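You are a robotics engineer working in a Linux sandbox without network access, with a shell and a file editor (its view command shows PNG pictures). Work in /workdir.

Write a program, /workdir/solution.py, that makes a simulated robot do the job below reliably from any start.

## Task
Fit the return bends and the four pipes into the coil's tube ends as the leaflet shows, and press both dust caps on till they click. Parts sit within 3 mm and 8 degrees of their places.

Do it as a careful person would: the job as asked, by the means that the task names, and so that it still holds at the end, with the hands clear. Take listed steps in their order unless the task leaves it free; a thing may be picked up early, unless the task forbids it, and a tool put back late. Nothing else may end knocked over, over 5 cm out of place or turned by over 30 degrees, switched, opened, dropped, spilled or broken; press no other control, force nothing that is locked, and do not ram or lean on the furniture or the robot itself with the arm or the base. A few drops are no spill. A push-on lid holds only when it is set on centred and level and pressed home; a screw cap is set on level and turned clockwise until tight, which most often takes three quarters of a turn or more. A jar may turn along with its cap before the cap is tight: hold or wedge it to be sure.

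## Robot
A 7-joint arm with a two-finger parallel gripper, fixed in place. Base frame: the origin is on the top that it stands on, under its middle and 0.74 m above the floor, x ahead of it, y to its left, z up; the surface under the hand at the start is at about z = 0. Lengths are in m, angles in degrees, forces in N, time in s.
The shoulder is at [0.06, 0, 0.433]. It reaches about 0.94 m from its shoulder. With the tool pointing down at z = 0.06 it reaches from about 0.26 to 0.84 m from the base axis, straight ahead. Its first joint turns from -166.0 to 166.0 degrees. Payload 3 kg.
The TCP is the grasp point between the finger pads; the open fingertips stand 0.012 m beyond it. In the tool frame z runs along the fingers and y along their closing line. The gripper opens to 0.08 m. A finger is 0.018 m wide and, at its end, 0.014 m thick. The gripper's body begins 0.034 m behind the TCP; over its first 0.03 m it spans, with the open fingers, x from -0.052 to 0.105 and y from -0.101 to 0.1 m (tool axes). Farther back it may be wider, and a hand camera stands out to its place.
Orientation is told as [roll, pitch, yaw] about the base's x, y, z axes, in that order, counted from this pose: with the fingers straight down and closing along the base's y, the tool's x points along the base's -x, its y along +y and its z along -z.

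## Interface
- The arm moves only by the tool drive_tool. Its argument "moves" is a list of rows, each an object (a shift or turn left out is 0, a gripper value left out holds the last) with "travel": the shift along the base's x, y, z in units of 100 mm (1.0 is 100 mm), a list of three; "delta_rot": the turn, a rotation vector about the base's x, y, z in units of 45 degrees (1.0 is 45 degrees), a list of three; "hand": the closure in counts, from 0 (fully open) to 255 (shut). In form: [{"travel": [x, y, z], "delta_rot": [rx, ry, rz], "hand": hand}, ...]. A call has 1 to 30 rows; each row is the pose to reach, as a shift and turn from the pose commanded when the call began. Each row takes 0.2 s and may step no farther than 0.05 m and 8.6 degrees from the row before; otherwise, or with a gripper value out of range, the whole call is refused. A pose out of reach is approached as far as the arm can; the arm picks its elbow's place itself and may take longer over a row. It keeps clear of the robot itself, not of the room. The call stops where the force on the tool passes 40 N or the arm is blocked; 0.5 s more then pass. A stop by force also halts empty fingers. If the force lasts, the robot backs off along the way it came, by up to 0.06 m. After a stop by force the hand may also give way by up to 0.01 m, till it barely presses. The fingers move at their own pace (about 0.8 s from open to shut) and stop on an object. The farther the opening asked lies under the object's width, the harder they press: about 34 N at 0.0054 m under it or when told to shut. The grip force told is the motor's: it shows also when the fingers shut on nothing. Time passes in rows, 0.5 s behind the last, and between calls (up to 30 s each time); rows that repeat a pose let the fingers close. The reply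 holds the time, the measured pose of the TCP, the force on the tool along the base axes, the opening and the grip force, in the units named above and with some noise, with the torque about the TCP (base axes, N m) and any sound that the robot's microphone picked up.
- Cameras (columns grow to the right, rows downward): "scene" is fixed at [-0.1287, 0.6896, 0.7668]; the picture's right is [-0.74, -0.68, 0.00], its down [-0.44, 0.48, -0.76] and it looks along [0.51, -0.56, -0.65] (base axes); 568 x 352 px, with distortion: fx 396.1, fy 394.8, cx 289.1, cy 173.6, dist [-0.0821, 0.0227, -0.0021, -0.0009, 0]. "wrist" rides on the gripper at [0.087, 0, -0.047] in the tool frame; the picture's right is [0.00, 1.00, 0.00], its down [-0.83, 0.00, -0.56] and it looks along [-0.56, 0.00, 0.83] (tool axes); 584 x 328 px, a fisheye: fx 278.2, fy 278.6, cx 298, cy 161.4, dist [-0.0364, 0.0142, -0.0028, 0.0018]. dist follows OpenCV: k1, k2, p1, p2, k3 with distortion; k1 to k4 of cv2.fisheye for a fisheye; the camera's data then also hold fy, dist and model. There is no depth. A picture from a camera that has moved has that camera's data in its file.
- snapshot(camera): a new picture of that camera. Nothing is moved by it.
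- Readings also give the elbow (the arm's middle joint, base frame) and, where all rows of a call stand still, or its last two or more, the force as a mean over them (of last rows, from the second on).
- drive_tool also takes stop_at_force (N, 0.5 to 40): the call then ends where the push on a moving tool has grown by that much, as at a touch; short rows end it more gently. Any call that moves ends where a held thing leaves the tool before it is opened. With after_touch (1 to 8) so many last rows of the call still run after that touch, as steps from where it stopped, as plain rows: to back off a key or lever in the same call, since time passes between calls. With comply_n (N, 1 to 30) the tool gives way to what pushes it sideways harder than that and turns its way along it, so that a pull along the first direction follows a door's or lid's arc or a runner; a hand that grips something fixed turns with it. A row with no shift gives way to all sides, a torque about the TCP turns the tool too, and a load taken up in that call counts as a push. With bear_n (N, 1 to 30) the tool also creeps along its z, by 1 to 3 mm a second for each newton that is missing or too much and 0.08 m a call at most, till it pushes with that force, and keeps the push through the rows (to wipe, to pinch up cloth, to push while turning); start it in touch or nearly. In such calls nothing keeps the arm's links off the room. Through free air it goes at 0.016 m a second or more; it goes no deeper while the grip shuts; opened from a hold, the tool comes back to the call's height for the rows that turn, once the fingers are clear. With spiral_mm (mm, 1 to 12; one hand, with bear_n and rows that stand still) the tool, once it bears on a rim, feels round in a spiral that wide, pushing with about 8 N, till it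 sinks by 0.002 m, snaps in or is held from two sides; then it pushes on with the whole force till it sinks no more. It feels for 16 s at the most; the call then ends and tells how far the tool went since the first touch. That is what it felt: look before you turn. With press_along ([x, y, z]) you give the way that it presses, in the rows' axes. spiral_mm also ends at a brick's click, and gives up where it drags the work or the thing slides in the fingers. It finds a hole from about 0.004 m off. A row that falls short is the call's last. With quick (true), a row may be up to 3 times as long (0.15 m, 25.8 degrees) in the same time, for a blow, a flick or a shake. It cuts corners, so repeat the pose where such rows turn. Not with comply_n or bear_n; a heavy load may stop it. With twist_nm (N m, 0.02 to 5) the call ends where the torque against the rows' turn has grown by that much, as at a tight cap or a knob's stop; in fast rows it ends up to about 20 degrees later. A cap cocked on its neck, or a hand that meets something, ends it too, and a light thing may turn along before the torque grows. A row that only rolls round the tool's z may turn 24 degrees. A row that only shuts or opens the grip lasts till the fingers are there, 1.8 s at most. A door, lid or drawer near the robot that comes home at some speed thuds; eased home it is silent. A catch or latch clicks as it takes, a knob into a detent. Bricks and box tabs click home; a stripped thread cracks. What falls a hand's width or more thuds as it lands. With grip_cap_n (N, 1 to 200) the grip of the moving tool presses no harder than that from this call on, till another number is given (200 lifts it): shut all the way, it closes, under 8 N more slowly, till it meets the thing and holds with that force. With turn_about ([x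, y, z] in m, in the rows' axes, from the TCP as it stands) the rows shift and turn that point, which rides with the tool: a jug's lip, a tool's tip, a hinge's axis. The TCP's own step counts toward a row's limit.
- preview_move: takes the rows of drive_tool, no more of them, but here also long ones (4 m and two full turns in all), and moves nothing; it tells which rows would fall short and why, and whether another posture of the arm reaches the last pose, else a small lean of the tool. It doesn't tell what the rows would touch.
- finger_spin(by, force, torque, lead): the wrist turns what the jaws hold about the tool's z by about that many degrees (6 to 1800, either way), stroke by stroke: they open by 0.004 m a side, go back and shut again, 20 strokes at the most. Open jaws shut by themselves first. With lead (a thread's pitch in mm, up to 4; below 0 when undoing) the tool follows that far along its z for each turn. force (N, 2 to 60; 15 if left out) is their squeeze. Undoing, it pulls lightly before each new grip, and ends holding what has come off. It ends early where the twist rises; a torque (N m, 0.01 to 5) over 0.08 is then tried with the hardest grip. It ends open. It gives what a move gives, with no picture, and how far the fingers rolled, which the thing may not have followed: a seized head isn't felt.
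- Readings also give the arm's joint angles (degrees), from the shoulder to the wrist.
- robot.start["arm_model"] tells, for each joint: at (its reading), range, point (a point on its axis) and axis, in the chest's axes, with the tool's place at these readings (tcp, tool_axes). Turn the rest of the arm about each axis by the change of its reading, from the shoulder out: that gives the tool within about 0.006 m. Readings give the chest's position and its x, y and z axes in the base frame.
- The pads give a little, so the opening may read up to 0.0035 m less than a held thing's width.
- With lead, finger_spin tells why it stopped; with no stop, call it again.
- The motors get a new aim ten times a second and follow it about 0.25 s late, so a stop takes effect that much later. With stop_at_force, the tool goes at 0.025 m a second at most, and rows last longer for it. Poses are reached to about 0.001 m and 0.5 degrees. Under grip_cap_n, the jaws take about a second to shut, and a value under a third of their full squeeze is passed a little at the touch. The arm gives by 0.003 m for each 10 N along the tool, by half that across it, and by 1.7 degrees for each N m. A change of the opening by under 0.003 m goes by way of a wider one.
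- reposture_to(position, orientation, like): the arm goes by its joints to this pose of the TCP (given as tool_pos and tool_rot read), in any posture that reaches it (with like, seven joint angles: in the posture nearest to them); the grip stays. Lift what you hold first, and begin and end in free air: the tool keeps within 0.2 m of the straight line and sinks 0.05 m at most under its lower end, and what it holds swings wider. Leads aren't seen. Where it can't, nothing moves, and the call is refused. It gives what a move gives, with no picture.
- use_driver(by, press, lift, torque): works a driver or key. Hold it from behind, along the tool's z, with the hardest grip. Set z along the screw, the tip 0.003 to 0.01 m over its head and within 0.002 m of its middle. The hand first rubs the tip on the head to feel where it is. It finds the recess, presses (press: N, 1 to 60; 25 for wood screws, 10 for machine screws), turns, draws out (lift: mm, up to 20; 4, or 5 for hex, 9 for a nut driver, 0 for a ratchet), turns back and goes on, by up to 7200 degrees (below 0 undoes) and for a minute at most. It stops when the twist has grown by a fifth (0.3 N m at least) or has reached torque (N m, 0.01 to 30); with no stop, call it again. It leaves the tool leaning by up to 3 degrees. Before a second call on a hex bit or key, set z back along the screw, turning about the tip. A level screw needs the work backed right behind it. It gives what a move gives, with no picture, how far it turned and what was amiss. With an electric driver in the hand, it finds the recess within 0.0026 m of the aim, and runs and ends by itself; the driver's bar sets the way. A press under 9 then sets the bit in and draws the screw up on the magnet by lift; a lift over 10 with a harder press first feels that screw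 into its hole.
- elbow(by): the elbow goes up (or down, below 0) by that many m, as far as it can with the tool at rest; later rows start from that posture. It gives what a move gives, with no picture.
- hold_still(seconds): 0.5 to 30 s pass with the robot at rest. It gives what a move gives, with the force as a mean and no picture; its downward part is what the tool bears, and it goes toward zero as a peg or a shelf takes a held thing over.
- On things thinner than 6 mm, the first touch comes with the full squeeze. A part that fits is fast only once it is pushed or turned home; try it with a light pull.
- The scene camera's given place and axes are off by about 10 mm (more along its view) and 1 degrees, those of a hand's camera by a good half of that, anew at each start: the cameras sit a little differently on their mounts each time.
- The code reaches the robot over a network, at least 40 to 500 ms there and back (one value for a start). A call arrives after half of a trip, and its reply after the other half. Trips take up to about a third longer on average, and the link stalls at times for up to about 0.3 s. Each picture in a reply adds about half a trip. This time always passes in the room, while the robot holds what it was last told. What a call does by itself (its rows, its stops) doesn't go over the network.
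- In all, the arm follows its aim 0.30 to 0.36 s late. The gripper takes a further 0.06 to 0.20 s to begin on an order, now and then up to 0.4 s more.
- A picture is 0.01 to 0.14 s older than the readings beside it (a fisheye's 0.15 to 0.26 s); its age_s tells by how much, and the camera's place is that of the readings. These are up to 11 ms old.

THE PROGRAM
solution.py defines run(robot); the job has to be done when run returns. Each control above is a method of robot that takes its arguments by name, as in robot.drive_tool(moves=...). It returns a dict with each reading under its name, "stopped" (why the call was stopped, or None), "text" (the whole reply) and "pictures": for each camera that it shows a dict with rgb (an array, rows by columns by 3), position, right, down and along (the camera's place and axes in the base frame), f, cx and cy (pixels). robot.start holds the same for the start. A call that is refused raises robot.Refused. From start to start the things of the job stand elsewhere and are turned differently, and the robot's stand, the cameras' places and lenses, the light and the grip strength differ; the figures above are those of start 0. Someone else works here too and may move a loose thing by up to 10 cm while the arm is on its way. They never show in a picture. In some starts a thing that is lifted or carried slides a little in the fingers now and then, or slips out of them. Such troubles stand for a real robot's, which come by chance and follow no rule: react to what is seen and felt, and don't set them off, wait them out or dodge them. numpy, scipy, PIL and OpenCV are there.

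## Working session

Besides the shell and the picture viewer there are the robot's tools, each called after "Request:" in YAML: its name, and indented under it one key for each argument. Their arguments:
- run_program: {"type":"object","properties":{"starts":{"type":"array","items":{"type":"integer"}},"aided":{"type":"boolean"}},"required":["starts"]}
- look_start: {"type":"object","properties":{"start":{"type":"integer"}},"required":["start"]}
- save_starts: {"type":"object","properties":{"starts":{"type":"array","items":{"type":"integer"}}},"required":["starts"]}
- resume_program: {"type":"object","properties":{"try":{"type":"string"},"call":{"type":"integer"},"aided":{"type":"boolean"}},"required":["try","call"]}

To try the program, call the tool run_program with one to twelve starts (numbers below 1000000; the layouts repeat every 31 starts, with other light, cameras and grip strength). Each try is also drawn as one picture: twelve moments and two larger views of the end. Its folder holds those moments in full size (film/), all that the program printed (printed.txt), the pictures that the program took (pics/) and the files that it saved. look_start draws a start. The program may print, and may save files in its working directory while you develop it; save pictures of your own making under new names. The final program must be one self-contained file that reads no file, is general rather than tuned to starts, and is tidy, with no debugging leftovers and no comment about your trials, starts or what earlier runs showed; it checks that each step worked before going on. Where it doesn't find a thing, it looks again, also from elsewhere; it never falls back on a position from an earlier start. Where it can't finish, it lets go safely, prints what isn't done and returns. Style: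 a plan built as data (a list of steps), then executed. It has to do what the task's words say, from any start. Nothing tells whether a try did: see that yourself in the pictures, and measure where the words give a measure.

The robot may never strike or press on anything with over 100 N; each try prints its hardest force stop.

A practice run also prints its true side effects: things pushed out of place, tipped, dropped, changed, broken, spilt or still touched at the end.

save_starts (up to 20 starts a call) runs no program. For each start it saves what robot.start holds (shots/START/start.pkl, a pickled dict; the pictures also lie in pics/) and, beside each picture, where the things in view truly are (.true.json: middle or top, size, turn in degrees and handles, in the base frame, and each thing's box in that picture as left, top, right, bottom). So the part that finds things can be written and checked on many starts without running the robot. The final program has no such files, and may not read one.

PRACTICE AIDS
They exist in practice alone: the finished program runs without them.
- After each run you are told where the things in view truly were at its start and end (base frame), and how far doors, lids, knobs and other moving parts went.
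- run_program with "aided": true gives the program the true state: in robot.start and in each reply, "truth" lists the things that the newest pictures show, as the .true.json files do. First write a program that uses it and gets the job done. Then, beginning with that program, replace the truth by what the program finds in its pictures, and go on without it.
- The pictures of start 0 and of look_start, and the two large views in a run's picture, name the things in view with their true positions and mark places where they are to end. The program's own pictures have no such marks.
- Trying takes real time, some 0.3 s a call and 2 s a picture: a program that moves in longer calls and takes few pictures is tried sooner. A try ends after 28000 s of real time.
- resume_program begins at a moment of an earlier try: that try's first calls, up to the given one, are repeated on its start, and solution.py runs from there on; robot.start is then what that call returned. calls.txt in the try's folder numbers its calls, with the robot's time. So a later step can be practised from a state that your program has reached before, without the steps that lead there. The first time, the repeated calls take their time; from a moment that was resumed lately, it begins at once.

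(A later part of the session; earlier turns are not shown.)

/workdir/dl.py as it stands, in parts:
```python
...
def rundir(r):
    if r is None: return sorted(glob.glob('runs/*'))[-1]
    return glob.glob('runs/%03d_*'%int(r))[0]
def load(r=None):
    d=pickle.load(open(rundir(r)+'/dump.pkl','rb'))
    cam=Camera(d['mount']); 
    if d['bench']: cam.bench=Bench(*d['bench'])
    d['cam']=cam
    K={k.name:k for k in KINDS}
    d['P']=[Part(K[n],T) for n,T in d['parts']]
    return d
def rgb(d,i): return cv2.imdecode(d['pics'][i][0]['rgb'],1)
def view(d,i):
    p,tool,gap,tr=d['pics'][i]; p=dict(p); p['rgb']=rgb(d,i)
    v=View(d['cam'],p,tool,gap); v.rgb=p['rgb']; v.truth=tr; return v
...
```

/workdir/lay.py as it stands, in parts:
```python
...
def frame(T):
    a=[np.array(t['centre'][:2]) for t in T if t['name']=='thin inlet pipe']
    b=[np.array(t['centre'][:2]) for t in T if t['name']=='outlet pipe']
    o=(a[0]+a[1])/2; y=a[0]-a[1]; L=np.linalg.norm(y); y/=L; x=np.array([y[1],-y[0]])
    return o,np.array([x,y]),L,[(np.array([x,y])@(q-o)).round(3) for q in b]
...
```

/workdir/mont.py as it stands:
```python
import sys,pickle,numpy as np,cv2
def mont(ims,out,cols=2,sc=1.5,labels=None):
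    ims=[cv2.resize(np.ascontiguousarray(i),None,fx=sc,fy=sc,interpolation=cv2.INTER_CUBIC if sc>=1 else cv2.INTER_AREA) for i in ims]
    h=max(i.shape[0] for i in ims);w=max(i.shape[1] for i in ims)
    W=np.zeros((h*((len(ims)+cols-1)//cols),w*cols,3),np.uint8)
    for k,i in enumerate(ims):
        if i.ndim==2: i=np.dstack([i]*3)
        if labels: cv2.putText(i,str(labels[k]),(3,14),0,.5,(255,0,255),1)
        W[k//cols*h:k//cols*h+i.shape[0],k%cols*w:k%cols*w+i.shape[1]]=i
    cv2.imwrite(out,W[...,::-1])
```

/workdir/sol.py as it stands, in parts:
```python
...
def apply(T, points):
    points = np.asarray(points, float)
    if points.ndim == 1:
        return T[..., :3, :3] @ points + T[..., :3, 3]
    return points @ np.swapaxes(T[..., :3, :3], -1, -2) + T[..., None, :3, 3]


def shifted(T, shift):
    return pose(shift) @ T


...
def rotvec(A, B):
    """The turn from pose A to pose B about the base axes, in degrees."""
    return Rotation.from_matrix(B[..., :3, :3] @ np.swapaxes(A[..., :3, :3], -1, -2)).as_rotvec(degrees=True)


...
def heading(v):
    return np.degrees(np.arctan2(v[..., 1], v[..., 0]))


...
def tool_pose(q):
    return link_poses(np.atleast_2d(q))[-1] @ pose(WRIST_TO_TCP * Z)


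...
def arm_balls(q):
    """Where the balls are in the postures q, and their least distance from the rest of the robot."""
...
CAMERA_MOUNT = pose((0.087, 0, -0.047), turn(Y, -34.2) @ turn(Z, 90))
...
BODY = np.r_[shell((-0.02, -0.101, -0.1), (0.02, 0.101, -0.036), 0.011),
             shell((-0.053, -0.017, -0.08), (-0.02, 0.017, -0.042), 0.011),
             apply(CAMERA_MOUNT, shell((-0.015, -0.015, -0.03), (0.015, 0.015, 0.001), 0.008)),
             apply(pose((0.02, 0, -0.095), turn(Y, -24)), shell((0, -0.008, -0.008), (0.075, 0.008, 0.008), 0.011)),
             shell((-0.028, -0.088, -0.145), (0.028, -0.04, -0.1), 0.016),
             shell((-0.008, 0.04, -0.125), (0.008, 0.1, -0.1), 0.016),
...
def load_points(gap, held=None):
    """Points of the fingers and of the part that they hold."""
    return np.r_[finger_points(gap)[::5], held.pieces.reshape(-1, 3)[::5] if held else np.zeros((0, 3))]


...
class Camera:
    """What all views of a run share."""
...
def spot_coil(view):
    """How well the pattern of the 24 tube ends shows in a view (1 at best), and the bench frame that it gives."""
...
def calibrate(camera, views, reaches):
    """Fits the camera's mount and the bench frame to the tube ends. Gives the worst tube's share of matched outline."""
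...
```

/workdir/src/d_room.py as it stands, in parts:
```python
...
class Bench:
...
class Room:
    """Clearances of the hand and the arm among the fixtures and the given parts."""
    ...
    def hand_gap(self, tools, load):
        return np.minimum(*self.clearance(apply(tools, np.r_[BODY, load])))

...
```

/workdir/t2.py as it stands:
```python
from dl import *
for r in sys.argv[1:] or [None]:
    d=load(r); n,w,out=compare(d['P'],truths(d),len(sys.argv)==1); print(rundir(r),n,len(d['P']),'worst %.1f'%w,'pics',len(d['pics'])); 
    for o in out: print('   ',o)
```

Request:
run_program:
  starts: [32,28,15,11,18,14,10,17]
  aided: true

```text
start 32: the program crashed; ended at 113 s after 58 calls; force stops 0; side effects: none; picture: runs/011_start32/film.png
truly, at the start (base frame, m): thin inlet pipe middle [0.728, 0.233, 0.044], turned -135.0 degrees; outlet pipe middle [0.764, 0.198, 0.039], turned -135.0 degrees; thin inlet pipe middle [0.191, -0.304, 0.044], turned -135.0 degrees; outlet pipe middle [0.226, -0.339, 0.039], turned -135.0 degrees; return bend middle [0.529, -0.036, 0.022], turned -54.0 degrees; return bend middle [0.187, -0.438, 0.022], turned 13.0 degrees; return bend middle [0.327, 0.066, 0.022], turned 14.0 degrees; return bend middle [0.283, -0.023, 0.006], turned -84.0 degrees; return bend middle [0.492, 0.153, 0.027], turned 100.0 degrees; return bend middle [0.128, -0.284, 0.022], turned 117.0 degrees; return bend middle [0.39, 0.258, 0.022], turned 58.0 degrees; return bend middle [0.266, -0.199, 0.015], turned 144.0 degrees; return bend middle [0.627, 0.058, 0.022], turned 30.0 degrees; return bend middle [0.44, -0.119, 0.022], turned 73.0 degrees; dust cap middle [0.729, 0.296, 0.008], turned -67.0 degrees; dust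 cap middle [0.333, -0.227, 0.008], turned 26.0 degrees
truly, at the end (base frame, m): thin inlet pipe middle [0.728, 0.233, 0.044], turned -135.0 degrees; outlet pipe middle [0.764, 0.198, 0.039], turned -135.0 degrees; thin inlet pipe middle [0.191, -0.304, 0.044], turned -135.0 degrees; outlet pipe middle [0.226, -0.339, 0.039], turned -135.0 degrees; return bend middle [0.529, -0.036, 0.022], turned -54.0 degrees; return bend middle [0.187, -0.438, 0.022], turned 13.0 degrees; return bend middle [0.327, 0.066, 0.022], turned 14.0 degrees; return bend middle [0.283, -0.023, 0.006], turned -84.0 degrees; return bend middle [0.492, 0.153, 0.027], turned 100.0 degrees; return bend middle [0.128, -0.284, 0.022], turned 117.0 degrees; return bend middle [0.39, 0.258, 0.022], turned 58.0 degrees; return bend middle [0.266, -0.199, 0.015], turned 144.0 degrees; return bend middle [0.627, 0.058, 0.022], turned 30.0 degrees; return bend middle [0.44, -0.119, 0.022], turned 73.0 degrees; dust cap middle [0.729, 0.296, 0.008], turned -67.0 degrees; dust cap middle [0.333, -0.227, 0.008], turned 26.0 degrees
Traceback (most recent call last):
  File "solution.py", line 1171, in run
    try: _run(_Spy(robot))
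         ~~~~^^^^^^^^^^^^^
  File "solution.py", line 1144, in run
    s.survey(); log('missing',[k.name for k in s.missing()])
    ~~~~~~~~^^
  File "solution.py", line 1125, in survey
    views = self.tour(self.open_space(0.03, [0.01]), 0.33, most, views)
  File "solution.py", line 1089, in tour
    self.travel(q[chosen.pop()])
    ~~~~~~~~~~~^^^^^^^^^^^^^^^^^
  File "solution.py", line 1030, in travel
    raise Setback("the arm found no way")
<run_path>.Setback: the arm found no way

start 28: the program ran to its end; ended at 104 s after 62 calls; force stops 0; side effects: none; picture: runs/011_start28/film.png
truly, at the start (base frame, m): thin inlet pipe middle [0.728, 0.233, 0.044], turned -135.0 degrees; outlet pipe middle [0.764, 0.198, 0.039], turned -135.0 degrees; thin inlet pipe middle [0.191, -0.304, 0.044], turned -135.0 degrees; outlet pipe middle [0.226, -0.339, 0.039], turned -135.0 degrees; return bend middle [0.363, 0.137, 0.022], turned 150.0 degrees; return bend middle [0.099, -0.286, 0.022], turned 176.0 degrees; return bend middle [0.623, 0.416, 0.022], turned 74.0 degrees; return bend middle [0.455, -0.168, 0.022], turned -146.0 degrees; return bend middle [0.515, -0.094, 0.022], turned 3.0 degrees; return bend middle [0.29, -0.208, 0.022], turned -53.0 degrees; return bend middle [0.572, 0.192, 0.011], turned 146.0 degrees; return bend middle [0.448, -0.112, 0.022], turned -105.0 degrees; return bend middle [0.381, 0.29, 0.022], turned 0.0 degrees; return bend middle [0.265, -0.08, 0.027], turned 87.0 degrees; dust cap middle [0.612, 0.018, 0.008], turned -35.0 degrees; dust cap middle [0.38, -0.259, 0.008], turned -3.0 degrees
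truly, at the end (base frame, m): thin inlet pipe middle [0.728, 0.233, 0.044], turned -135.0 degrees; outlet pipe middle [0.764, 0.198, 0.039], turned -135.0 degrees; thin inlet pipe middle [0.191, -0.304, 0.044], turned -135.0 degrees; outlet pipe middle [0.226, -0.339, 0.039], turned -135.0 degrees; return bend middle [0.363, 0.137, 0.022], turned 150.0 degrees; return bend middle [0.099, -0.286, 0.022], turned 176.0 degrees; return bend middle [0.623, 0.416, 0.022], turned 74.0 degrees; return bend middle [0.455, -0.168, 0.022], turned -146.0 degrees; return bend middle [0.515, -0.094, 0.022], turned 3.0 degrees; return bend middle [0.29, -0.208, 0.022], turned -53.0 degrees; return bend middle [0.572, 0.192, 0.011], turned 146.0 degrees; return bend middle [0.448, -0.112, 0.022], turned -105.0 degrees; return bend middle [0.381, 0.29, 0.022], turned 0.0 degrees; return bend middle [0.265, -0.08, 0.027], turned 87.0 degrees; dust cap middle [0.612, 0.018, 0.008], turned -35.0 degrees; dust cap middle [0.38, -0.259, 0.008], turned -3.0 degrees

start 15: the program ran to its end; ended at 124 s after 67 calls; force stops 0; side effects: none; picture: runs/011_start15/film.png
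truly, at the start (base frame, m): thin inlet pipe middle [0.35, 0.13, 0.044], turned -90.0 degrees; outlet pipe middle [0.4, 0.13, 0.039], turned -90.0 degrees; thin inlet pipe middle [0.35, -0.63, 0.044], turned -90.0 degrees; outlet pipe middle [0.4, -0.63, 0.039], turned -90.0 degrees; return bend middle [0.18, 0.004, 0.022], turned 131.0 degrees; return bend middle [0.418, -0.335, 0.022], turned 178.0 degrees; return bend middle [0.245, -0.157, 0.027], turned -54.0 degrees; return bend middle [0.284, -0.584, 0.022], turned -1.0 degrees; return bend middle [0.366, -0.139, 0.022], turned 99.0 degrees; return bend middle [0.426, -0.711, 0.022], turned -129.0 degrees; return bend middle [0.342, 0.224, 0.022], turned 62.0 degrees; return bend middle [0.152, -0.469, 0.022], turned 59.0 degrees; return bend middle [0.184, -0.211, 0.022], turned 68.0 degrees; return bend middle [0.159, -0.582, 0.022], turned 82.0 degrees; dust cap middle [0.281, 0.132, 0.008], turned -4.0 degrees; dust cap middle [0.222, -0.546, 0.008], turned -101.0 degrees
truly, at the end (base frame, m): thin inlet pipe middle [0.35, 0.13, 0.044], turned -90.0 degrees; outlet pipe middle [0.4, 0.13, 0.039], turned -90.0 degrees; thin inlet pipe middle [0.35, -0.63, 0.044], turned -90.0 degrees; outlet pipe middle [0.4, -0.63, 0.039], turned -90.0 degrees; return bend middle [0.18, 0.004, 0.022], turned 131.0 degrees; return bend middle [0.418, -0.335, 0.022], turned 178.0 degrees; return bend middle [0.245, -0.157, 0.027], turned -54.0 degrees; return bend middle [0.284, -0.584, 0.022], turned -1.0 degrees; return bend middle [0.366, -0.139, 0.022], turned 99.0 degrees; return bend middle [0.426, -0.711, 0.022], turned -129.0 degrees; return bend middle [0.342, 0.224, 0.022], turned 62.0 degrees; return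 bend middle [0.152, -0.469, 0.022], turned 59.0 degrees; return bend middle [0.184, -0.211, 0.022], turned 68.0 degrees; return bend middle [0.159, -0.582, 0.022], turned 82.0 degrees; dust cap middle [0.281, 0.132, 0.008], turned -4.0 degrees; dust cap middle [0.222, -0.546, 0.008], turned -101.0 degrees

start 11: the program ran to its end; ended at 131 s after 67 calls; force stops 0; side effects: none; picture: runs/011_start11/film.png
truly, at the start (base frame, m): thin inlet pipe middle [0.764, 0.339, 0.044], turned -135.0 degrees; outlet pipe middle [0.799, 0.304, 0.039], turned -135.0 degrees; thin inlet pipe middle [0.226, -0.198, 0.044], turned -135.0 degrees; outlet pipe middle [0.262, -0.233, 0.039], turned -135.0 degrees; return bend middle [0.507, 0.427, 0.022], turned 2.0 degrees; return bend middle [0.241, 0.002, 0.006], turned 63.0 degrees; return bend middle [0.517, 0.318, 0.022], turned 129.0 degrees; return bend middle [0.495, -0.042, 0.022], turned 67.0 degrees; return bend middle [0.557, 0.129, 0.027], turned 87.0 degrees; return bend middle [0.273, -0.383, 0.022], turned 142.0 degrees; return bend middle [0.65, 0.153, 0.022], turned -2.0 degrees; return bend middle [0.529, 0.036, 0.022], turned -164.0 degrees; return bend middle [0.719, 0.387, 0.022], turned 80.0 degrees; return bend middle [0.173, -0.057, 0.022], turned -105.0 degrees; dust cap middle [0.466, 0.29, 0.008], turned 53.0 degrees; dust cap middle [0.38, 0.155, 0.008], turned -115.0 degrees
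truly, at the end (base frame, m): thin inlet pipe middle [0.764, 0.339, 0.044], turned -135.0 degrees; outlet pipe middle [0.799, 0.304, 0.039], turned -135.0 degrees; thin inlet pipe middle [0.226, -0.198, 0.044], turned -135.0 degrees; return bend middle [0.507, 0.427, 0.022], turned 2.0 degrees; return bend middle [0.241, 0.002, 0.006], turned 63.0 degrees; return bend middle [0.517, 0.318, 0.022], turned 129.0 degrees; return bend middle [0.495, -0.042, 0.022], turned 67.0 degrees; return bend middle [0.557, 0.129, 0.027], turned 87.0 degrees; return bend middle [0.273, -0.383, 0.022], turned 142.0 degrees; return bend middle [0.65, 0.153, 0.022], turned -2.0 degrees; return bend middle [0.529, 0.036, 0.022], turned -164.0 degrees; return bend middle [0.719, 0.387, 0.022], turned 80.0 degrees; return bend middle [0.173, -0.057, 0.022], turned -105.0 degrees; dust cap middle [0.466, 0.29, 0.008], turned 53.0 degrees; dust cap middle [0.38, 0.155, 0.008], turned -115.0 degrees; leaflet middle [0.509, -0.233, 0.133], turned -132.0 degrees

start 18: the program crashed; ended at 63 s after 31 calls; force stops 0; side effects: none; picture: runs/011_start18/film.png
truly, at the start (base frame, m): thin inlet pipe middle [0.297, 0.198, 0.044], turned -45.0 degrees; outlet pipe middle [0.332, 0.233, 0.039], turned -45.0 degrees; thin inlet pipe middle [0.834, -0.339, 0.044], turned -45.0 degrees; outlet pipe middle [0.87, -0.304, 0.039], turned -45.0 degrees; return bend middle [0.207, -0.016, 0.022], turned 84.0 degrees; return bend middle [0.576, -0.256, 0.026], turned 46.0 degrees; return bend middle [0.308, -0.209, 0.022], turned 42.0 degrees; return bend middle [0.572, 0.047, 0.022], turned 53.0 degrees; return bend middle [0.493, 0.087, 0.022], turned 66.0 degrees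; return bend middle [0.776, -0.349, 0.022], turned 168.0 degrees; return bend middle [0.223, 0.163, 0.022], turned -125.0 degrees; return bend middle [0.587, -0.027, 0.022], turned -133.0 degrees; return bend middle [0.365, 0.075, 0.022], turned -175.0 degrees; return bend middle [0.708, -0.135, 0.022], turned 28.0 degrees; dust cap middle [0.373, -0.182, 0.008], turned -126.0 degrees; dust cap middle [0.717, -0.429, 0.008], turned -82.0 degrees
truly, at the end (base frame, m): thin inlet pipe middle [0.297, 0.198, 0.044], turned -45.0 degrees; outlet pipe middle [0.332, 0.233, 0.039], turned -45.0 degrees; thin inlet pipe middle [0.834, -0.339, 0.044], turned -45.0 degrees; outlet pipe middle [0.87, -0.304, 0.039], turned -45.0 degrees; return bend middle [0.207, -0.016, 0.022], turned 84.0 degrees; return bend middle [0.576, -0.256, 0.026], turned 46.0 degrees; return bend middle [0.308, -0.209, 0.022], turned 42.0 degrees; return bend middle [0.572, 0.047, 0.022], turned 53.0 degrees; return bend middle [0.493, 0.087, 0.022], turned 66.0 degrees; return bend middle [0.776, -0.349, 0.022], turned 168.0 degrees; return bend middle [0.223, 0.163, 0.022], turned -125.0 degrees; return bend middle [0.587, -0.027, 0.022], turned -133.0 degrees; return bend middle [0.365, 0.075, 0.022], turned -175.0 degrees; return bend middle [0.708, -0.135, 0.022], turned 28.0 degrees; dust cap middle [0.373, -0.182, 0.008], turned -126.0 degrees; dust cap middle [0.717, -0.429, 0.008], turned -82.0 degrees
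Traceback (most recent call last):
  File "solution.py", line 1171, in run
    try: _run(_Spy(robot))
         ~~~~^^^^^^^^^^^^^
  File "solution.py", line 1143, in run
    s.measure_coil(); log('coil',s.bench.frame[:3,3],heading(s.bench.frame[:3,0]),s.camera.mount[:3,3])
    ~~~~~~~~~~~~~~^^
  File "solution.py", line 1064, in measure_coil
    raise Setback("the coil's tube ends do not match the pictures")
<run_path>.Setback: the coil's tube ends do not match the pictures

start 14: the program ran to its end; ended at 116 s after 62 calls; force stops 0; side effects: none; picture: runs/011_start14/film.png
truly, at the start (base frame, m): thin inlet pipe middle [0.3, 0.58, 0.044], turned -90.0 degrees; outlet pipe middle [0.35, 0.58, 0.039], turned -90.0 degrees; thin inlet pipe middle [0.3, -0.18, 0.044], turned -90.0 degrees; outlet pipe middle [0.35, -0.18, 0.039], turned -90.0 degrees; return bend middle [0.388, 0.32, 0.022], turned 144.0 degrees; return bend middle [0.201, 0.076, 0.03], turned -73.0 degrees; return bend middle [0.179, 0.275, 0.026], turned 9.0 degrees; return bend middle [0.4, 0.26, 0.022], turned -70.0 degrees; return bend middle [0.357, 0.381, 0.022], turned 61.0 degrees; return bend middle [0.377, 0.087, 0.022], turned -132.0 degrees; return bend middle [0.129, 0.659, 0.022], turned -122.0 degrees; return bend middle [0.179, 0.408, 0.026], turned -177.0 degrees; return bend middle [0.338, 0.023, 0.006], turned 13.0 degrees; dust cap middle [0.092, 0.519, 0.008], turned 135.0 degrees; dust cap middle [0.392, 0.004, 0.008], turned -162.0 degrees; leaflet middle [0.547, -0.033, 0.133], turned -88.0 degrees
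truly, at the end (base frame, m): thin inlet pipe middle [0.3, 0.58, 0.044], turned -90.0 degrees; outlet pipe middle [0.35, 0.58, 0.039], turned -90.0 degrees; thin inlet pipe middle [0.3, -0.18, 0.044], turned -90.0 degrees; outlet pipe middle [0.35, -0.18, 0.039], turned -90.0 degrees; return bend middle [0.388, 0.32, 0.022], turned 144.0 degrees; return bend middle [0.201, 0.076, 0.03], turned -73.0 degrees; return bend middle [0.179, 0.275, 0.026], turned 9.0 degrees; return bend middle [0.4, 0.26, 0.022], turned -70.0 degrees; return bend middle [0.357, 0.381, 0.022], turned 61.0 degrees; return bend middle [0.377, 0.087, 0.022], turned -132.0 degrees; return bend middle [0.129, 0.659, 0.022], turned -122.0 degrees; return bend middle [0.212, -0.201, 0.022], turned 145.0 degrees; return bend middle [0.179, 0.408, 0.026], turned -177.0 degrees; return bend middle [0.338, 0.023, 0.006], turned 13.0 degrees; dust cap middle [0.092, 0.519, 0.008], turned 135.0 degrees; dust cap middle [0.392, 0.004, 0.008], turned -162.0 degrees

start 10: the program crashed; ended at 60 s after 35 calls; force stops 2, the hardest at 58 N; side effects: none; picture: runs/011_start10/film.png
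truly, at the start (base frame, m): thin inlet pipe middle [0.35, 0.43, 0.044], turned -90.0 degrees; outlet pipe middle [0.4, 0.43, 0.039], turned -90.0 degrees; thin inlet pipe middle [0.35, -0.33, 0.044], turned -90.0 degrees; outlet pipe middle [0.4, -0.33, 0.039], turned -90.0 degrees; return bend middle [0.415, 0.053, 0.022], turned 108.0 degrees; return bend middle [0.192, -0.269, 0.022], turned 86.0 degrees; return bend middle [0.181, 0.29, 0.022], turned -51.0 degrees; return bend middle [0.403, -0.003, 0.022], turned -147.0 degrees; return bend middle [0.384, 0.499, 0.022], turned 24.0 degrees; return bend middle [0.252, -0.345, 0.022], turned 8.0 degrees; return bend middle [0.206, 0.364, 0.022], turned 14.0 degrees; return bend middle [0.4, -0.086, 0.022], turned -139.0 degrees; return bend middle [0.089, 0.379, 0.022], turned 29.0 degrees; return bend middle [0.357, -0.19, 0.006], turned 36.0 degrees; dust cap middle [0.161, 0.117, 0.008], turned -52.0 degrees; dust cap middle [0.106, -0.204, 0.008], turned 37.0 degrees
truly, at the end (base frame, m): thin inlet pipe middle [0.35, -0.33, 0.044], turned -90.0 degrees; outlet pipe middle [0.4, -0.33, 0.039], turned -90.0 degrees; return bend middle [0.415, 0.053, 0.022], turned 108.0 degrees; return bend middle [0.192, -0.269, 0.022], turned 86.0 degrees; return bend middle [0.181, 0.29, 0.022], turned -51.0 degrees; return bend middle [0.403, -0.003, 0.022], turned -147.0 degrees; return bend middle [0.252, -0.345, 0.022], turned 8.0 degrees; return bend middle [0.206, 0.364, 0.022], turned 14.0 degrees; return bend middle [0.4, -0.086, 0.022], turned -139.0 degrees; return bend middle [0.089, 0.379, 0.022], turned 29.0 degrees; return bend middle [0.357, -0.19, 0.006], turned 36.0 degrees; dust cap middle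 [0.161, 0.117, 0.008], turned -52.0 degrees; dust cap middle [0.106, -0.204, 0.008], turned 37.0 degrees; circuit chart middle [0.571, 0.299, 0.133], turned -98.0 degrees; leaflet middle [0.604, -0.171, 0.133], turned -88.0 degrees
Traceback (most recent call last):
  File "solution.py", line 1171, in run
    try: _run(_Spy(robot))
         ~~~~^^^^^^^^^^^^^
  File "solution.py", line 1143, in run
    s.measure_coil(); log('coil',s.bench.frame[:3,3],heading(s.bench.frame[:3,0]),s.camera.mount[:3,3])
    ~~~~~~~~~~~~~~^^
  File "solution.py", line 1064, in measure_coil
    raise Setback("the coil's tube ends do not match the pictures")
<run_path>.Setback: the coil's tube ends do not match the pictures

start 17: the program ran to its end; ended at 115 s after 63 calls; force stops 0; side effects: none; picture: runs/011_start17/film.png
truly, at the start (base frame, m): thin inlet pipe middle [0.3, 0.68, 0.044], turned -90.0 degrees; outlet pipe middle [0.35, 0.68, 0.039], turned -90.0 degrees; thin inlet pipe middle [0.3, -0.08, 0.044], turned -90.0 degrees; outlet pipe middle [0.35, -0.08, 0.039], turned -90.0 degrees; return bend middle [0.314, 0.424, 0.027], turned -17.0 degrees; return bend middle [0.336, -0.156, 0.022], turned -53.0 degrees; return bend middle [0.213, 0.668, 0.022], turned -176.0 degrees; return bend middle [0.361, 0.262, 0.022], turned -102.0 degrees; return bend middle [0.351, 0.779, 0.022], turned 143.0 degrees; return bend middle [0.345, 0.161, 0.022], turned 99.0 degrees; return bend middle [0.17, 0.761, 0.022], turned 131.0 degrees; return bend middle [0.19, 0.1, 0.027], turned 154.0 degrees; return bend middle [0.05, 0.601, 0.022], turned 180.0 degrees; return bend middle [0.43, 0.377, 0.022], turned 85.0 degrees; dust cap middle [0.401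, 0.638, 0.008], turned 16.0 degrees; dust cap middle [0.25, -0.088, 0.008], turned -132.0 degrees
truly, at the end (base frame, m): thin inlet pipe middle [0.3, 0.68, 0.044], turned -90.0 degrees; outlet pipe middle [0.35, 0.68, 0.039], turned -90.0 degrees; thin inlet pipe middle [0.3, -0.08, 0.044], turned -90.0 degrees; outlet pipe middle [0.35, -0.08, 0.039], turned -90.0 degrees; return bend middle [0.336, -0.156, 0.022], turned -53.0 degrees; return bend middle [0.213, 0.668, 0.022], turned -176.0 degrees; return bend middle [0.361, 0.262, 0.022], turned -102.0 degrees; return bend middle [0.351, 0.779, 0.022], turned 143.0 degrees; return bend middle [0.17, 0.761, 0.022], turned 131.0 degrees; return bend middle [0.19, 0.1, 0.027], turned 154.0 degrees; return bend middle [0.05, 0.601, 0.022], turned 180.0 degrees; dust cap middle [0.401, 0.638, 0.008], turned 16.0 degrees; dust cap middle [0.25, -0.088, 0.008], turned -132.0 degrees
```

```bash
cd /workdir; python3 - <<'E'
import re
s=open('dl.py').read()
s=s.replace("    return glob.glob('runs/%03d_*'%int(r))[0]","    if str(r).startswith('runs'): return r\n    a,_,b=str(r).partition('_'); return glob.glob('runs/%03d_start%s'%(int(a),b or '*'))[0]")
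open('dl.py','w').write(s)
E
for d in runs/011_*; do echo $d; grep -v '^  File\|^    [a-z~ ]' $d/log.txt | cut -c1-330 | tr -s ' ' | tr -d ','; done; python3 t2.py runs/011_start{28,15,11,14,17} | cut -c1-200
```

```text
runs/011_start10
 12 c10 p3 coil [ 0.3122 0.0449 -0.0002] 0.09623128961068464
 30 c21 p6 . reposture_to the force on the tool passed its limit at 40 N (the readings are from after the stop); the commanded pose is now the measured one [] [0.9 0.5 0.2] [-83.5 30.6 41.2 163.4 -9.2 31.6 51.8]
 30 c21 p6 !posture [ -4. 24. 4. 160. -19. 32. 7.] [-83.5 30.6 41.2 163.4 -9.2 31.6 51.8]
 34 c24 p6 . reposture_to the force on the tool passed its limit at 58 N (the readings are from after the stop); the commanded pose is now the measured one [] [-0.3 -1.0 0.5] [22.1 23.1 -4.7 160.9 -19.1 39.4 -21.6]
 34 c24 p6 !posture [125. 21. -53. 157. -34. 40. -88.] [22.1 23.1 -4.7 160.9 -19.1 39.4 -21.6]
 52 c35 p9 !CRASH Traceback (most recent call last):
<run_path>.Setback: the coil's tube ends do not match the pictures

 52 c35 p9 end cpu 4
runs/011_start11
 12 c10 p3 coil [0.4592 0.0966 0.0002] -44.993598369292144
 60 c36 p9 coil [0.4598 0.1059 0.0006] -45.03127980685348 [ 0.0831 0.0026 -0.0461]
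 135 c67 p17 missing []
 135 c67 p17 end cpu 12
runs/011_start14
 13 c10 p3 coil [0.2539 0.1934 0.0002] -0.3456607429882052
 49 c32 p9 coil [0.2499 0.2 0.0004] -0.0816019642212562 [ 0.0774 -0.0025 -0.0469]
 122 c62 p17 missing []
 122 c62 p17 end cpu 11
runs/011_start15
 11 c10 p3 coil [ 0.2939 -0.2541 0.0002] -0.6365940813622545
 63 c36 p9 coil [ 0.3 -0.2499 0.0004] 0.05033599709776536 [ 0.0789 0.0058 -0.0435]
 131 c67 p17 missing []
 131 c67 p17 end cpu 11
runs/011_start17
 13 c10 p3 coil [0.2639 0.296 0.0002] -0.0809098329581003
 59 c34 p9 coil [0.2498 0.3 0.0004] 0.04283290766791495 [ 0.0851 0.0068 -0.0394]
 127 c63 p17 missing []
 127 c63 p17 end cpu 9
runs/011_start18
 11 c10 p3 coil [ 0.5079 -0.0775 0.0001] 45.28745336324012
 58 c31 p9 !CRASH Traceback (most recent call last):
<run_path>.Setback: the coil's tube ends do not match the pictures

 58 c31 p9 end cpu 4
runs/011_start28
 11 c10 p3 coil [ 0.4313 -0.0044 -0.0002] -44.76152516552167
 49 c34 p9 coil [ 0.4244 -0.0001 0.0007] -45.19725767865665 [ 0.0898 -0.0028 -0.0532]
 110 c62 p17 missing []
 110 c62 p17 end cpu 12
runs/011_start32
 12 c10 p3 coil [ 0.4338 -0.0043 0.0002] -45.05226114174511
 48 c29 p8 !posture [ -87. -41. 120. 162. -6. -3. -162.] [-87.7 -40.8 118.0 161.8 -15.7 -2.6 -154.5]
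 51 c31 p9 coil [ 0.4242 -0.0001 0.0004] -44.94724179260176 [ 0.0849 -0.0046 -0.0383]
 69 c41 p11 !posture [ 18. -55. -65. 86. -39. 59. -144.] [13.3 -47.7 -68.5 87.5 -26.8 54.7 -150.1]
 118 c58 p15 !CRASH Traceback (most recent call last):
<run_path>.Setback: the arm found no way

 118 c58 p15 end cpu 14
runs/011_start28 16 16 worst 1.8 pics 17
runs/011_start15 16 16 worst 1.0 pics 17
runs/011_start11 16 16 worst 1.2 pics 17
    return bend [0.557, 0.129, 0.027] err [-0.1 -0.2 -0.5] yaw 0.2 tilt 12/15
runs/011_start14 16 16 worst 1.1 pics 17
runs/011_start17 16 16 worst 1.0 pics 17
    return bend [0.19, 0.1, 0.027] err [ 0.3 -0.7 -0.4] yaw -0.6 tilt 12/15
```

View /workdir/runs/011_start10/film.png

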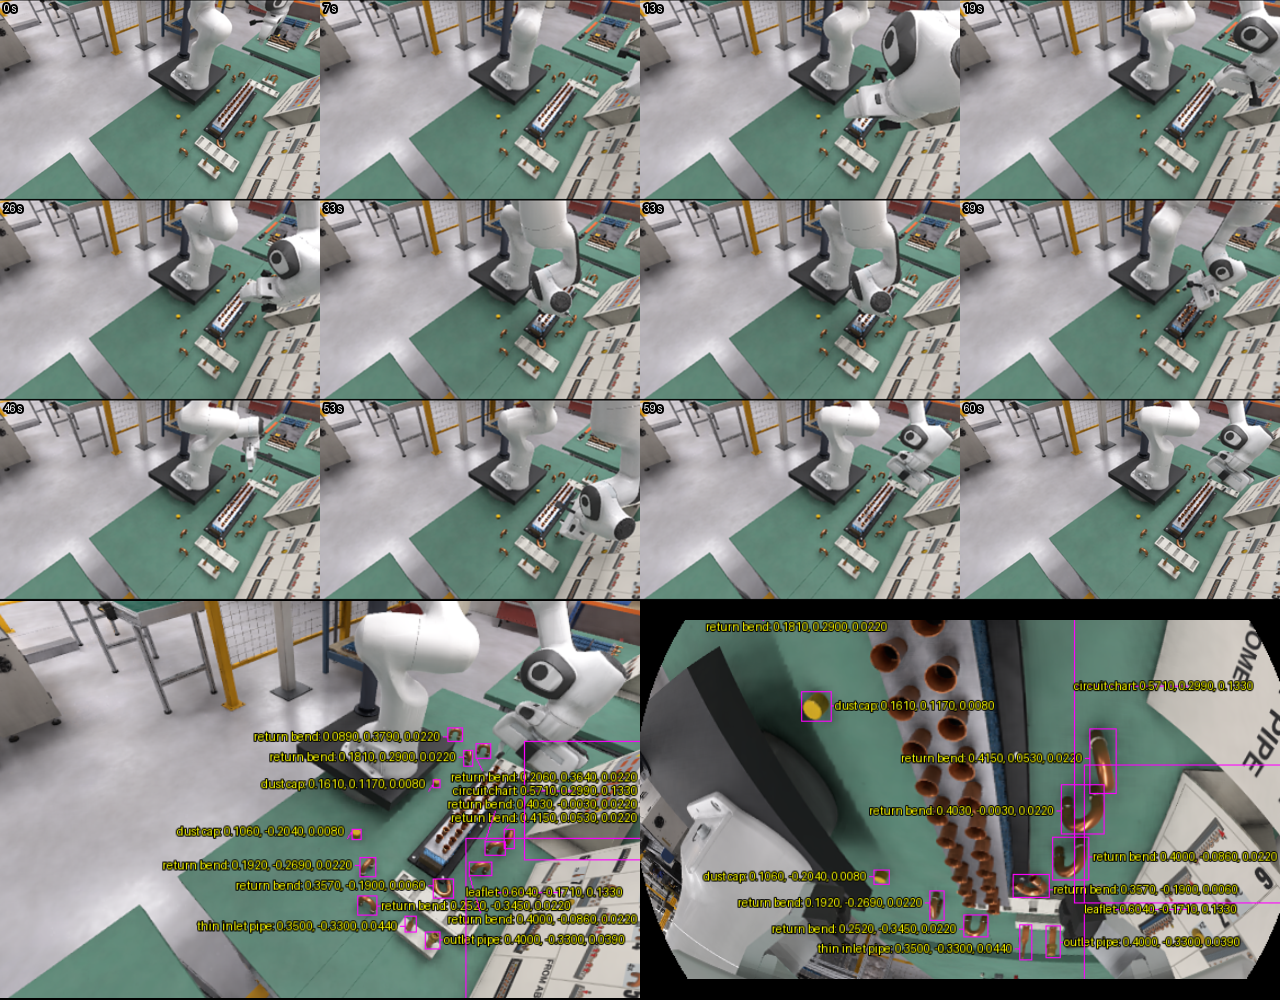

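```bash
cd /workdir && sed -n 18,26p runs/011_start10/calls.txt | cut -c1-420; python3 - <<'E'
from dl import *
q=np.array([[-83.5,30.6,41.2,163.4,-9.2,31.6,51.8],[22.1,23.1,-4.7,160.9,-19.1,39.4,-21.6]])
print(tool_pose(q)); b,o=arm_balls(q); print(o)
E
```

```text
18 28.7 s reposture_to
19 29.7 s hold_still
20 29.8 s snapshot
21 33.0 s reposture_to
22 35.0 s drive_tool
23 38.9 s reposture_to
24 40.3 s reposture_to
25 42.2 s drive_tool
26 46.0 s reposture_to
[[[-0.0378  0.9543 -0.2965  0.2625]
  [ 0.7893  0.2104  0.5768 -0.049 ]
  [ 0.6128 -0.2122 -0.7612  0.099 ]
  [ 0.      0.      0.      1.    ]]

 [[-0.3203 -0.7715 -0.5497  0.242 ]
  [-0.6934  0.5863 -0.4189  0.0251]
  [ 0.6455  0.247  -0.7227  0.0924]
  [ 0.      0.      0.      1.    ]]]
[0.051  0.0524]
```

```bash
cd /workdir && python3 - <<'E'
from dl import *
d=load('11_10'); b=d['cam'].bench; room=Room(b,[])
for p in d['pics']: print(p[1][:3,3], p[1][:3,2])
q=np.linspace([-4,24,4,160,-19,32,7],[125,21,-53,157,-34,40,-88],11)
T=tool_pose(q); print(T[:,:3,3]); print(room.hand_gap(shifted(T,-.01*Z),load_points(.08)))
print(apply(T,np.r_[BODY,load_points(.08)])[:,:,2].min(1))
E
```

```text
[0.3569 0.2971 0.34  ] [-0.3    -0.3    -0.9056]
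[ 0.4798 -0.0001  0.3397] [-0.4242  0.0038 -0.9056]
[ 0.3567 -0.2969  0.3396] [-0.3018  0.3004 -0.9048]
[ 0.4002 -0.058   0.2759] [-0.239  -0.1626 -0.9573]
[0.3486 0.2251 0.2789] [-0.3075 -0.5153 -0.7999]
[ 0.2775 -0.1596  0.1614] [ 0.3062  0.622  -0.7206]
[0.2589 0.2412 0.1613] [ 0.4609 -0.5368 -0.7067]
[ 0.3754 -0.0578  0.1423] [-0.5512  0.5068 -0.6628]
[0.3375 0.1166 0.182 ] [-0.2249 -0.1961 -0.9544]
[[ 0.2711 -0.0027  0.08  ]
 [ 0.2739  0.0099  0.082 ]
 [ 0.2781  0.024   0.0856]
 [ 0.2833  0.0407  0.0906]
 [ 0.2883  0.0605  0.0971]
 [ 0.2921  0.0837  0.1049]
 [ 0.2935  0.1104  0.1139]
 [ 0.2913  0.1401  0.124 ]
 [ 0.2844  0.1721  0.1352]
 [ 0.272   0.2054  0.1472]
 [ 0.2536  0.2388  0.16  ]]
[0.02 0.02 0.02 0.02 0.02 0.02 0.02 0.02 0.02 0.02 0.02]
[0.0659 0.0676 0.0686 0.071  0.0745 0.0788 0.0842 0.0909 0.0988 0.1078 0.1167]
```

```bash
cd /workdir && cat > t3.py <<'E'
from dl import *
for r in sys.argv[1:]:
    d=load(r); b=d['cam'].bench; print(r,b.frame[:3,3],heading(b.frame[:3,0]),d['mount'][:3,3])
    cam=d['cam']=Camera(); V=[view(d,i) for i in range(9)]
    S=[(*spot_coil(v),v) for v in V[:3]]; print([(round(s[0],2),s[1] is not None and s[1][:2,3]) for s in S])
    s=max(S,key=lambda s:s[0]); cam.bench=b=Bench(s[1]); m=calibrate(cam,[s[2]],(4,2)); print(m,b.frame[:3,3],cam.mount[:3,3])
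    for n in (4,5,6):
        m=calibrate(cam,V[:n],(10,6,3)); print(n,m,b.frame[:3,3],cam.mount[:3,3],rotvec(CAMERA_MOUNT,cam.mount))
    m=calibrate(cam,V[3:],(4,2,2)); print(m,b.frame[:3,3],cam.mount[:3,3],rotvec(CAMERA_MOUNT,cam.mount))
E
python3 t3.py 11_10 11_18; python3 - <<'E'
from dl import *
from mont import mont
ims=[]
for r in ('11_10','11_18'):
    d=load(r)
    for i in (1,3):
        v=view(d,i); im=v.rgb.copy(); 
        c,_=cv2.findContours(v.warm,cv2.RETR_LIST,cv2.CHAIN_APPROX_NONE); cv2.drawContours(im,c,-1,(0,255,255),1)
        ims.append(im)
mont(ims,'pics/m.png',2,1.3)
E
```

```text
11_10 [ 0.3034  0.047  -0.0342] -0.8456417968168193 [ 0.058   0.0051 -0.0229]
[(np.float32(0.51), array([0.3073, 0.0475])), (np.float32(0.95), array([0.301 , 0.0434])), (np.float32(0.27), array([0.2953, 0.0447]))]
0.47058823529411764 [ 0.3122  0.0449 -0.0002] [ 0.0926  0.     -0.0557]
4 0.45652173913043476 [ 0.2999  0.047  -0.0548] [ 0.0577 -0.0006 -0.0024] [-0.7793  1.5435  0.5412]
5 0.22772277227722773 [ 0.3043  0.0473 -0.0323] [ 0.0507  0.0094 -0.0302] [0.6368 3.4937 0.636 ]
6 0.10638297872340426 [ 0.3046  0.0474 -0.0316] [ 0.0517  0.0083 -0.0306] [0.4622 3.3196 0.5513]
0.0 [ 0.3034  0.047  -0.0342] [ 0.058   0.0051 -0.0229] [-0.37    1.7294  0.6531]
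11_18 [ 0.5079 -0.0835  0.0004] 44.99095028786451 [ 0.0844 -0.008  -0.0459]
[(np.float32(0.88), array([ 0.5114, -0.0754])), (np.float32(0.68), array([ 0.4892, -0.0559])), (np.float32(0.46), array([ 0.5312, -0.1167]))]
0.0 [ 0.5079 -0.0775  0.0001] [ 0.0868 -0.     -0.0466]
4 0.0 [ 0.5075 -0.0836 -0.0002] [ 0.0836 -0.0072 -0.0454] [-0.637   0.2579  0.1075]
5 0.0 [ 0.5077 -0.0837  0.0005] [ 0.0838 -0.0072 -0.0462] [-0.6396  0.2515  0.1135]
6 0.0 [ 0.5079 -0.0835  0.0008] [ 0.0845 -0.0076 -0.0465] [-0.6888  0.1679  0.0637]
0.0 [ 0.5079 -0.0835  0.0004] [ 0.0844 -0.008  -0.0459] [-0.7698  0.1569  0.0293]
```

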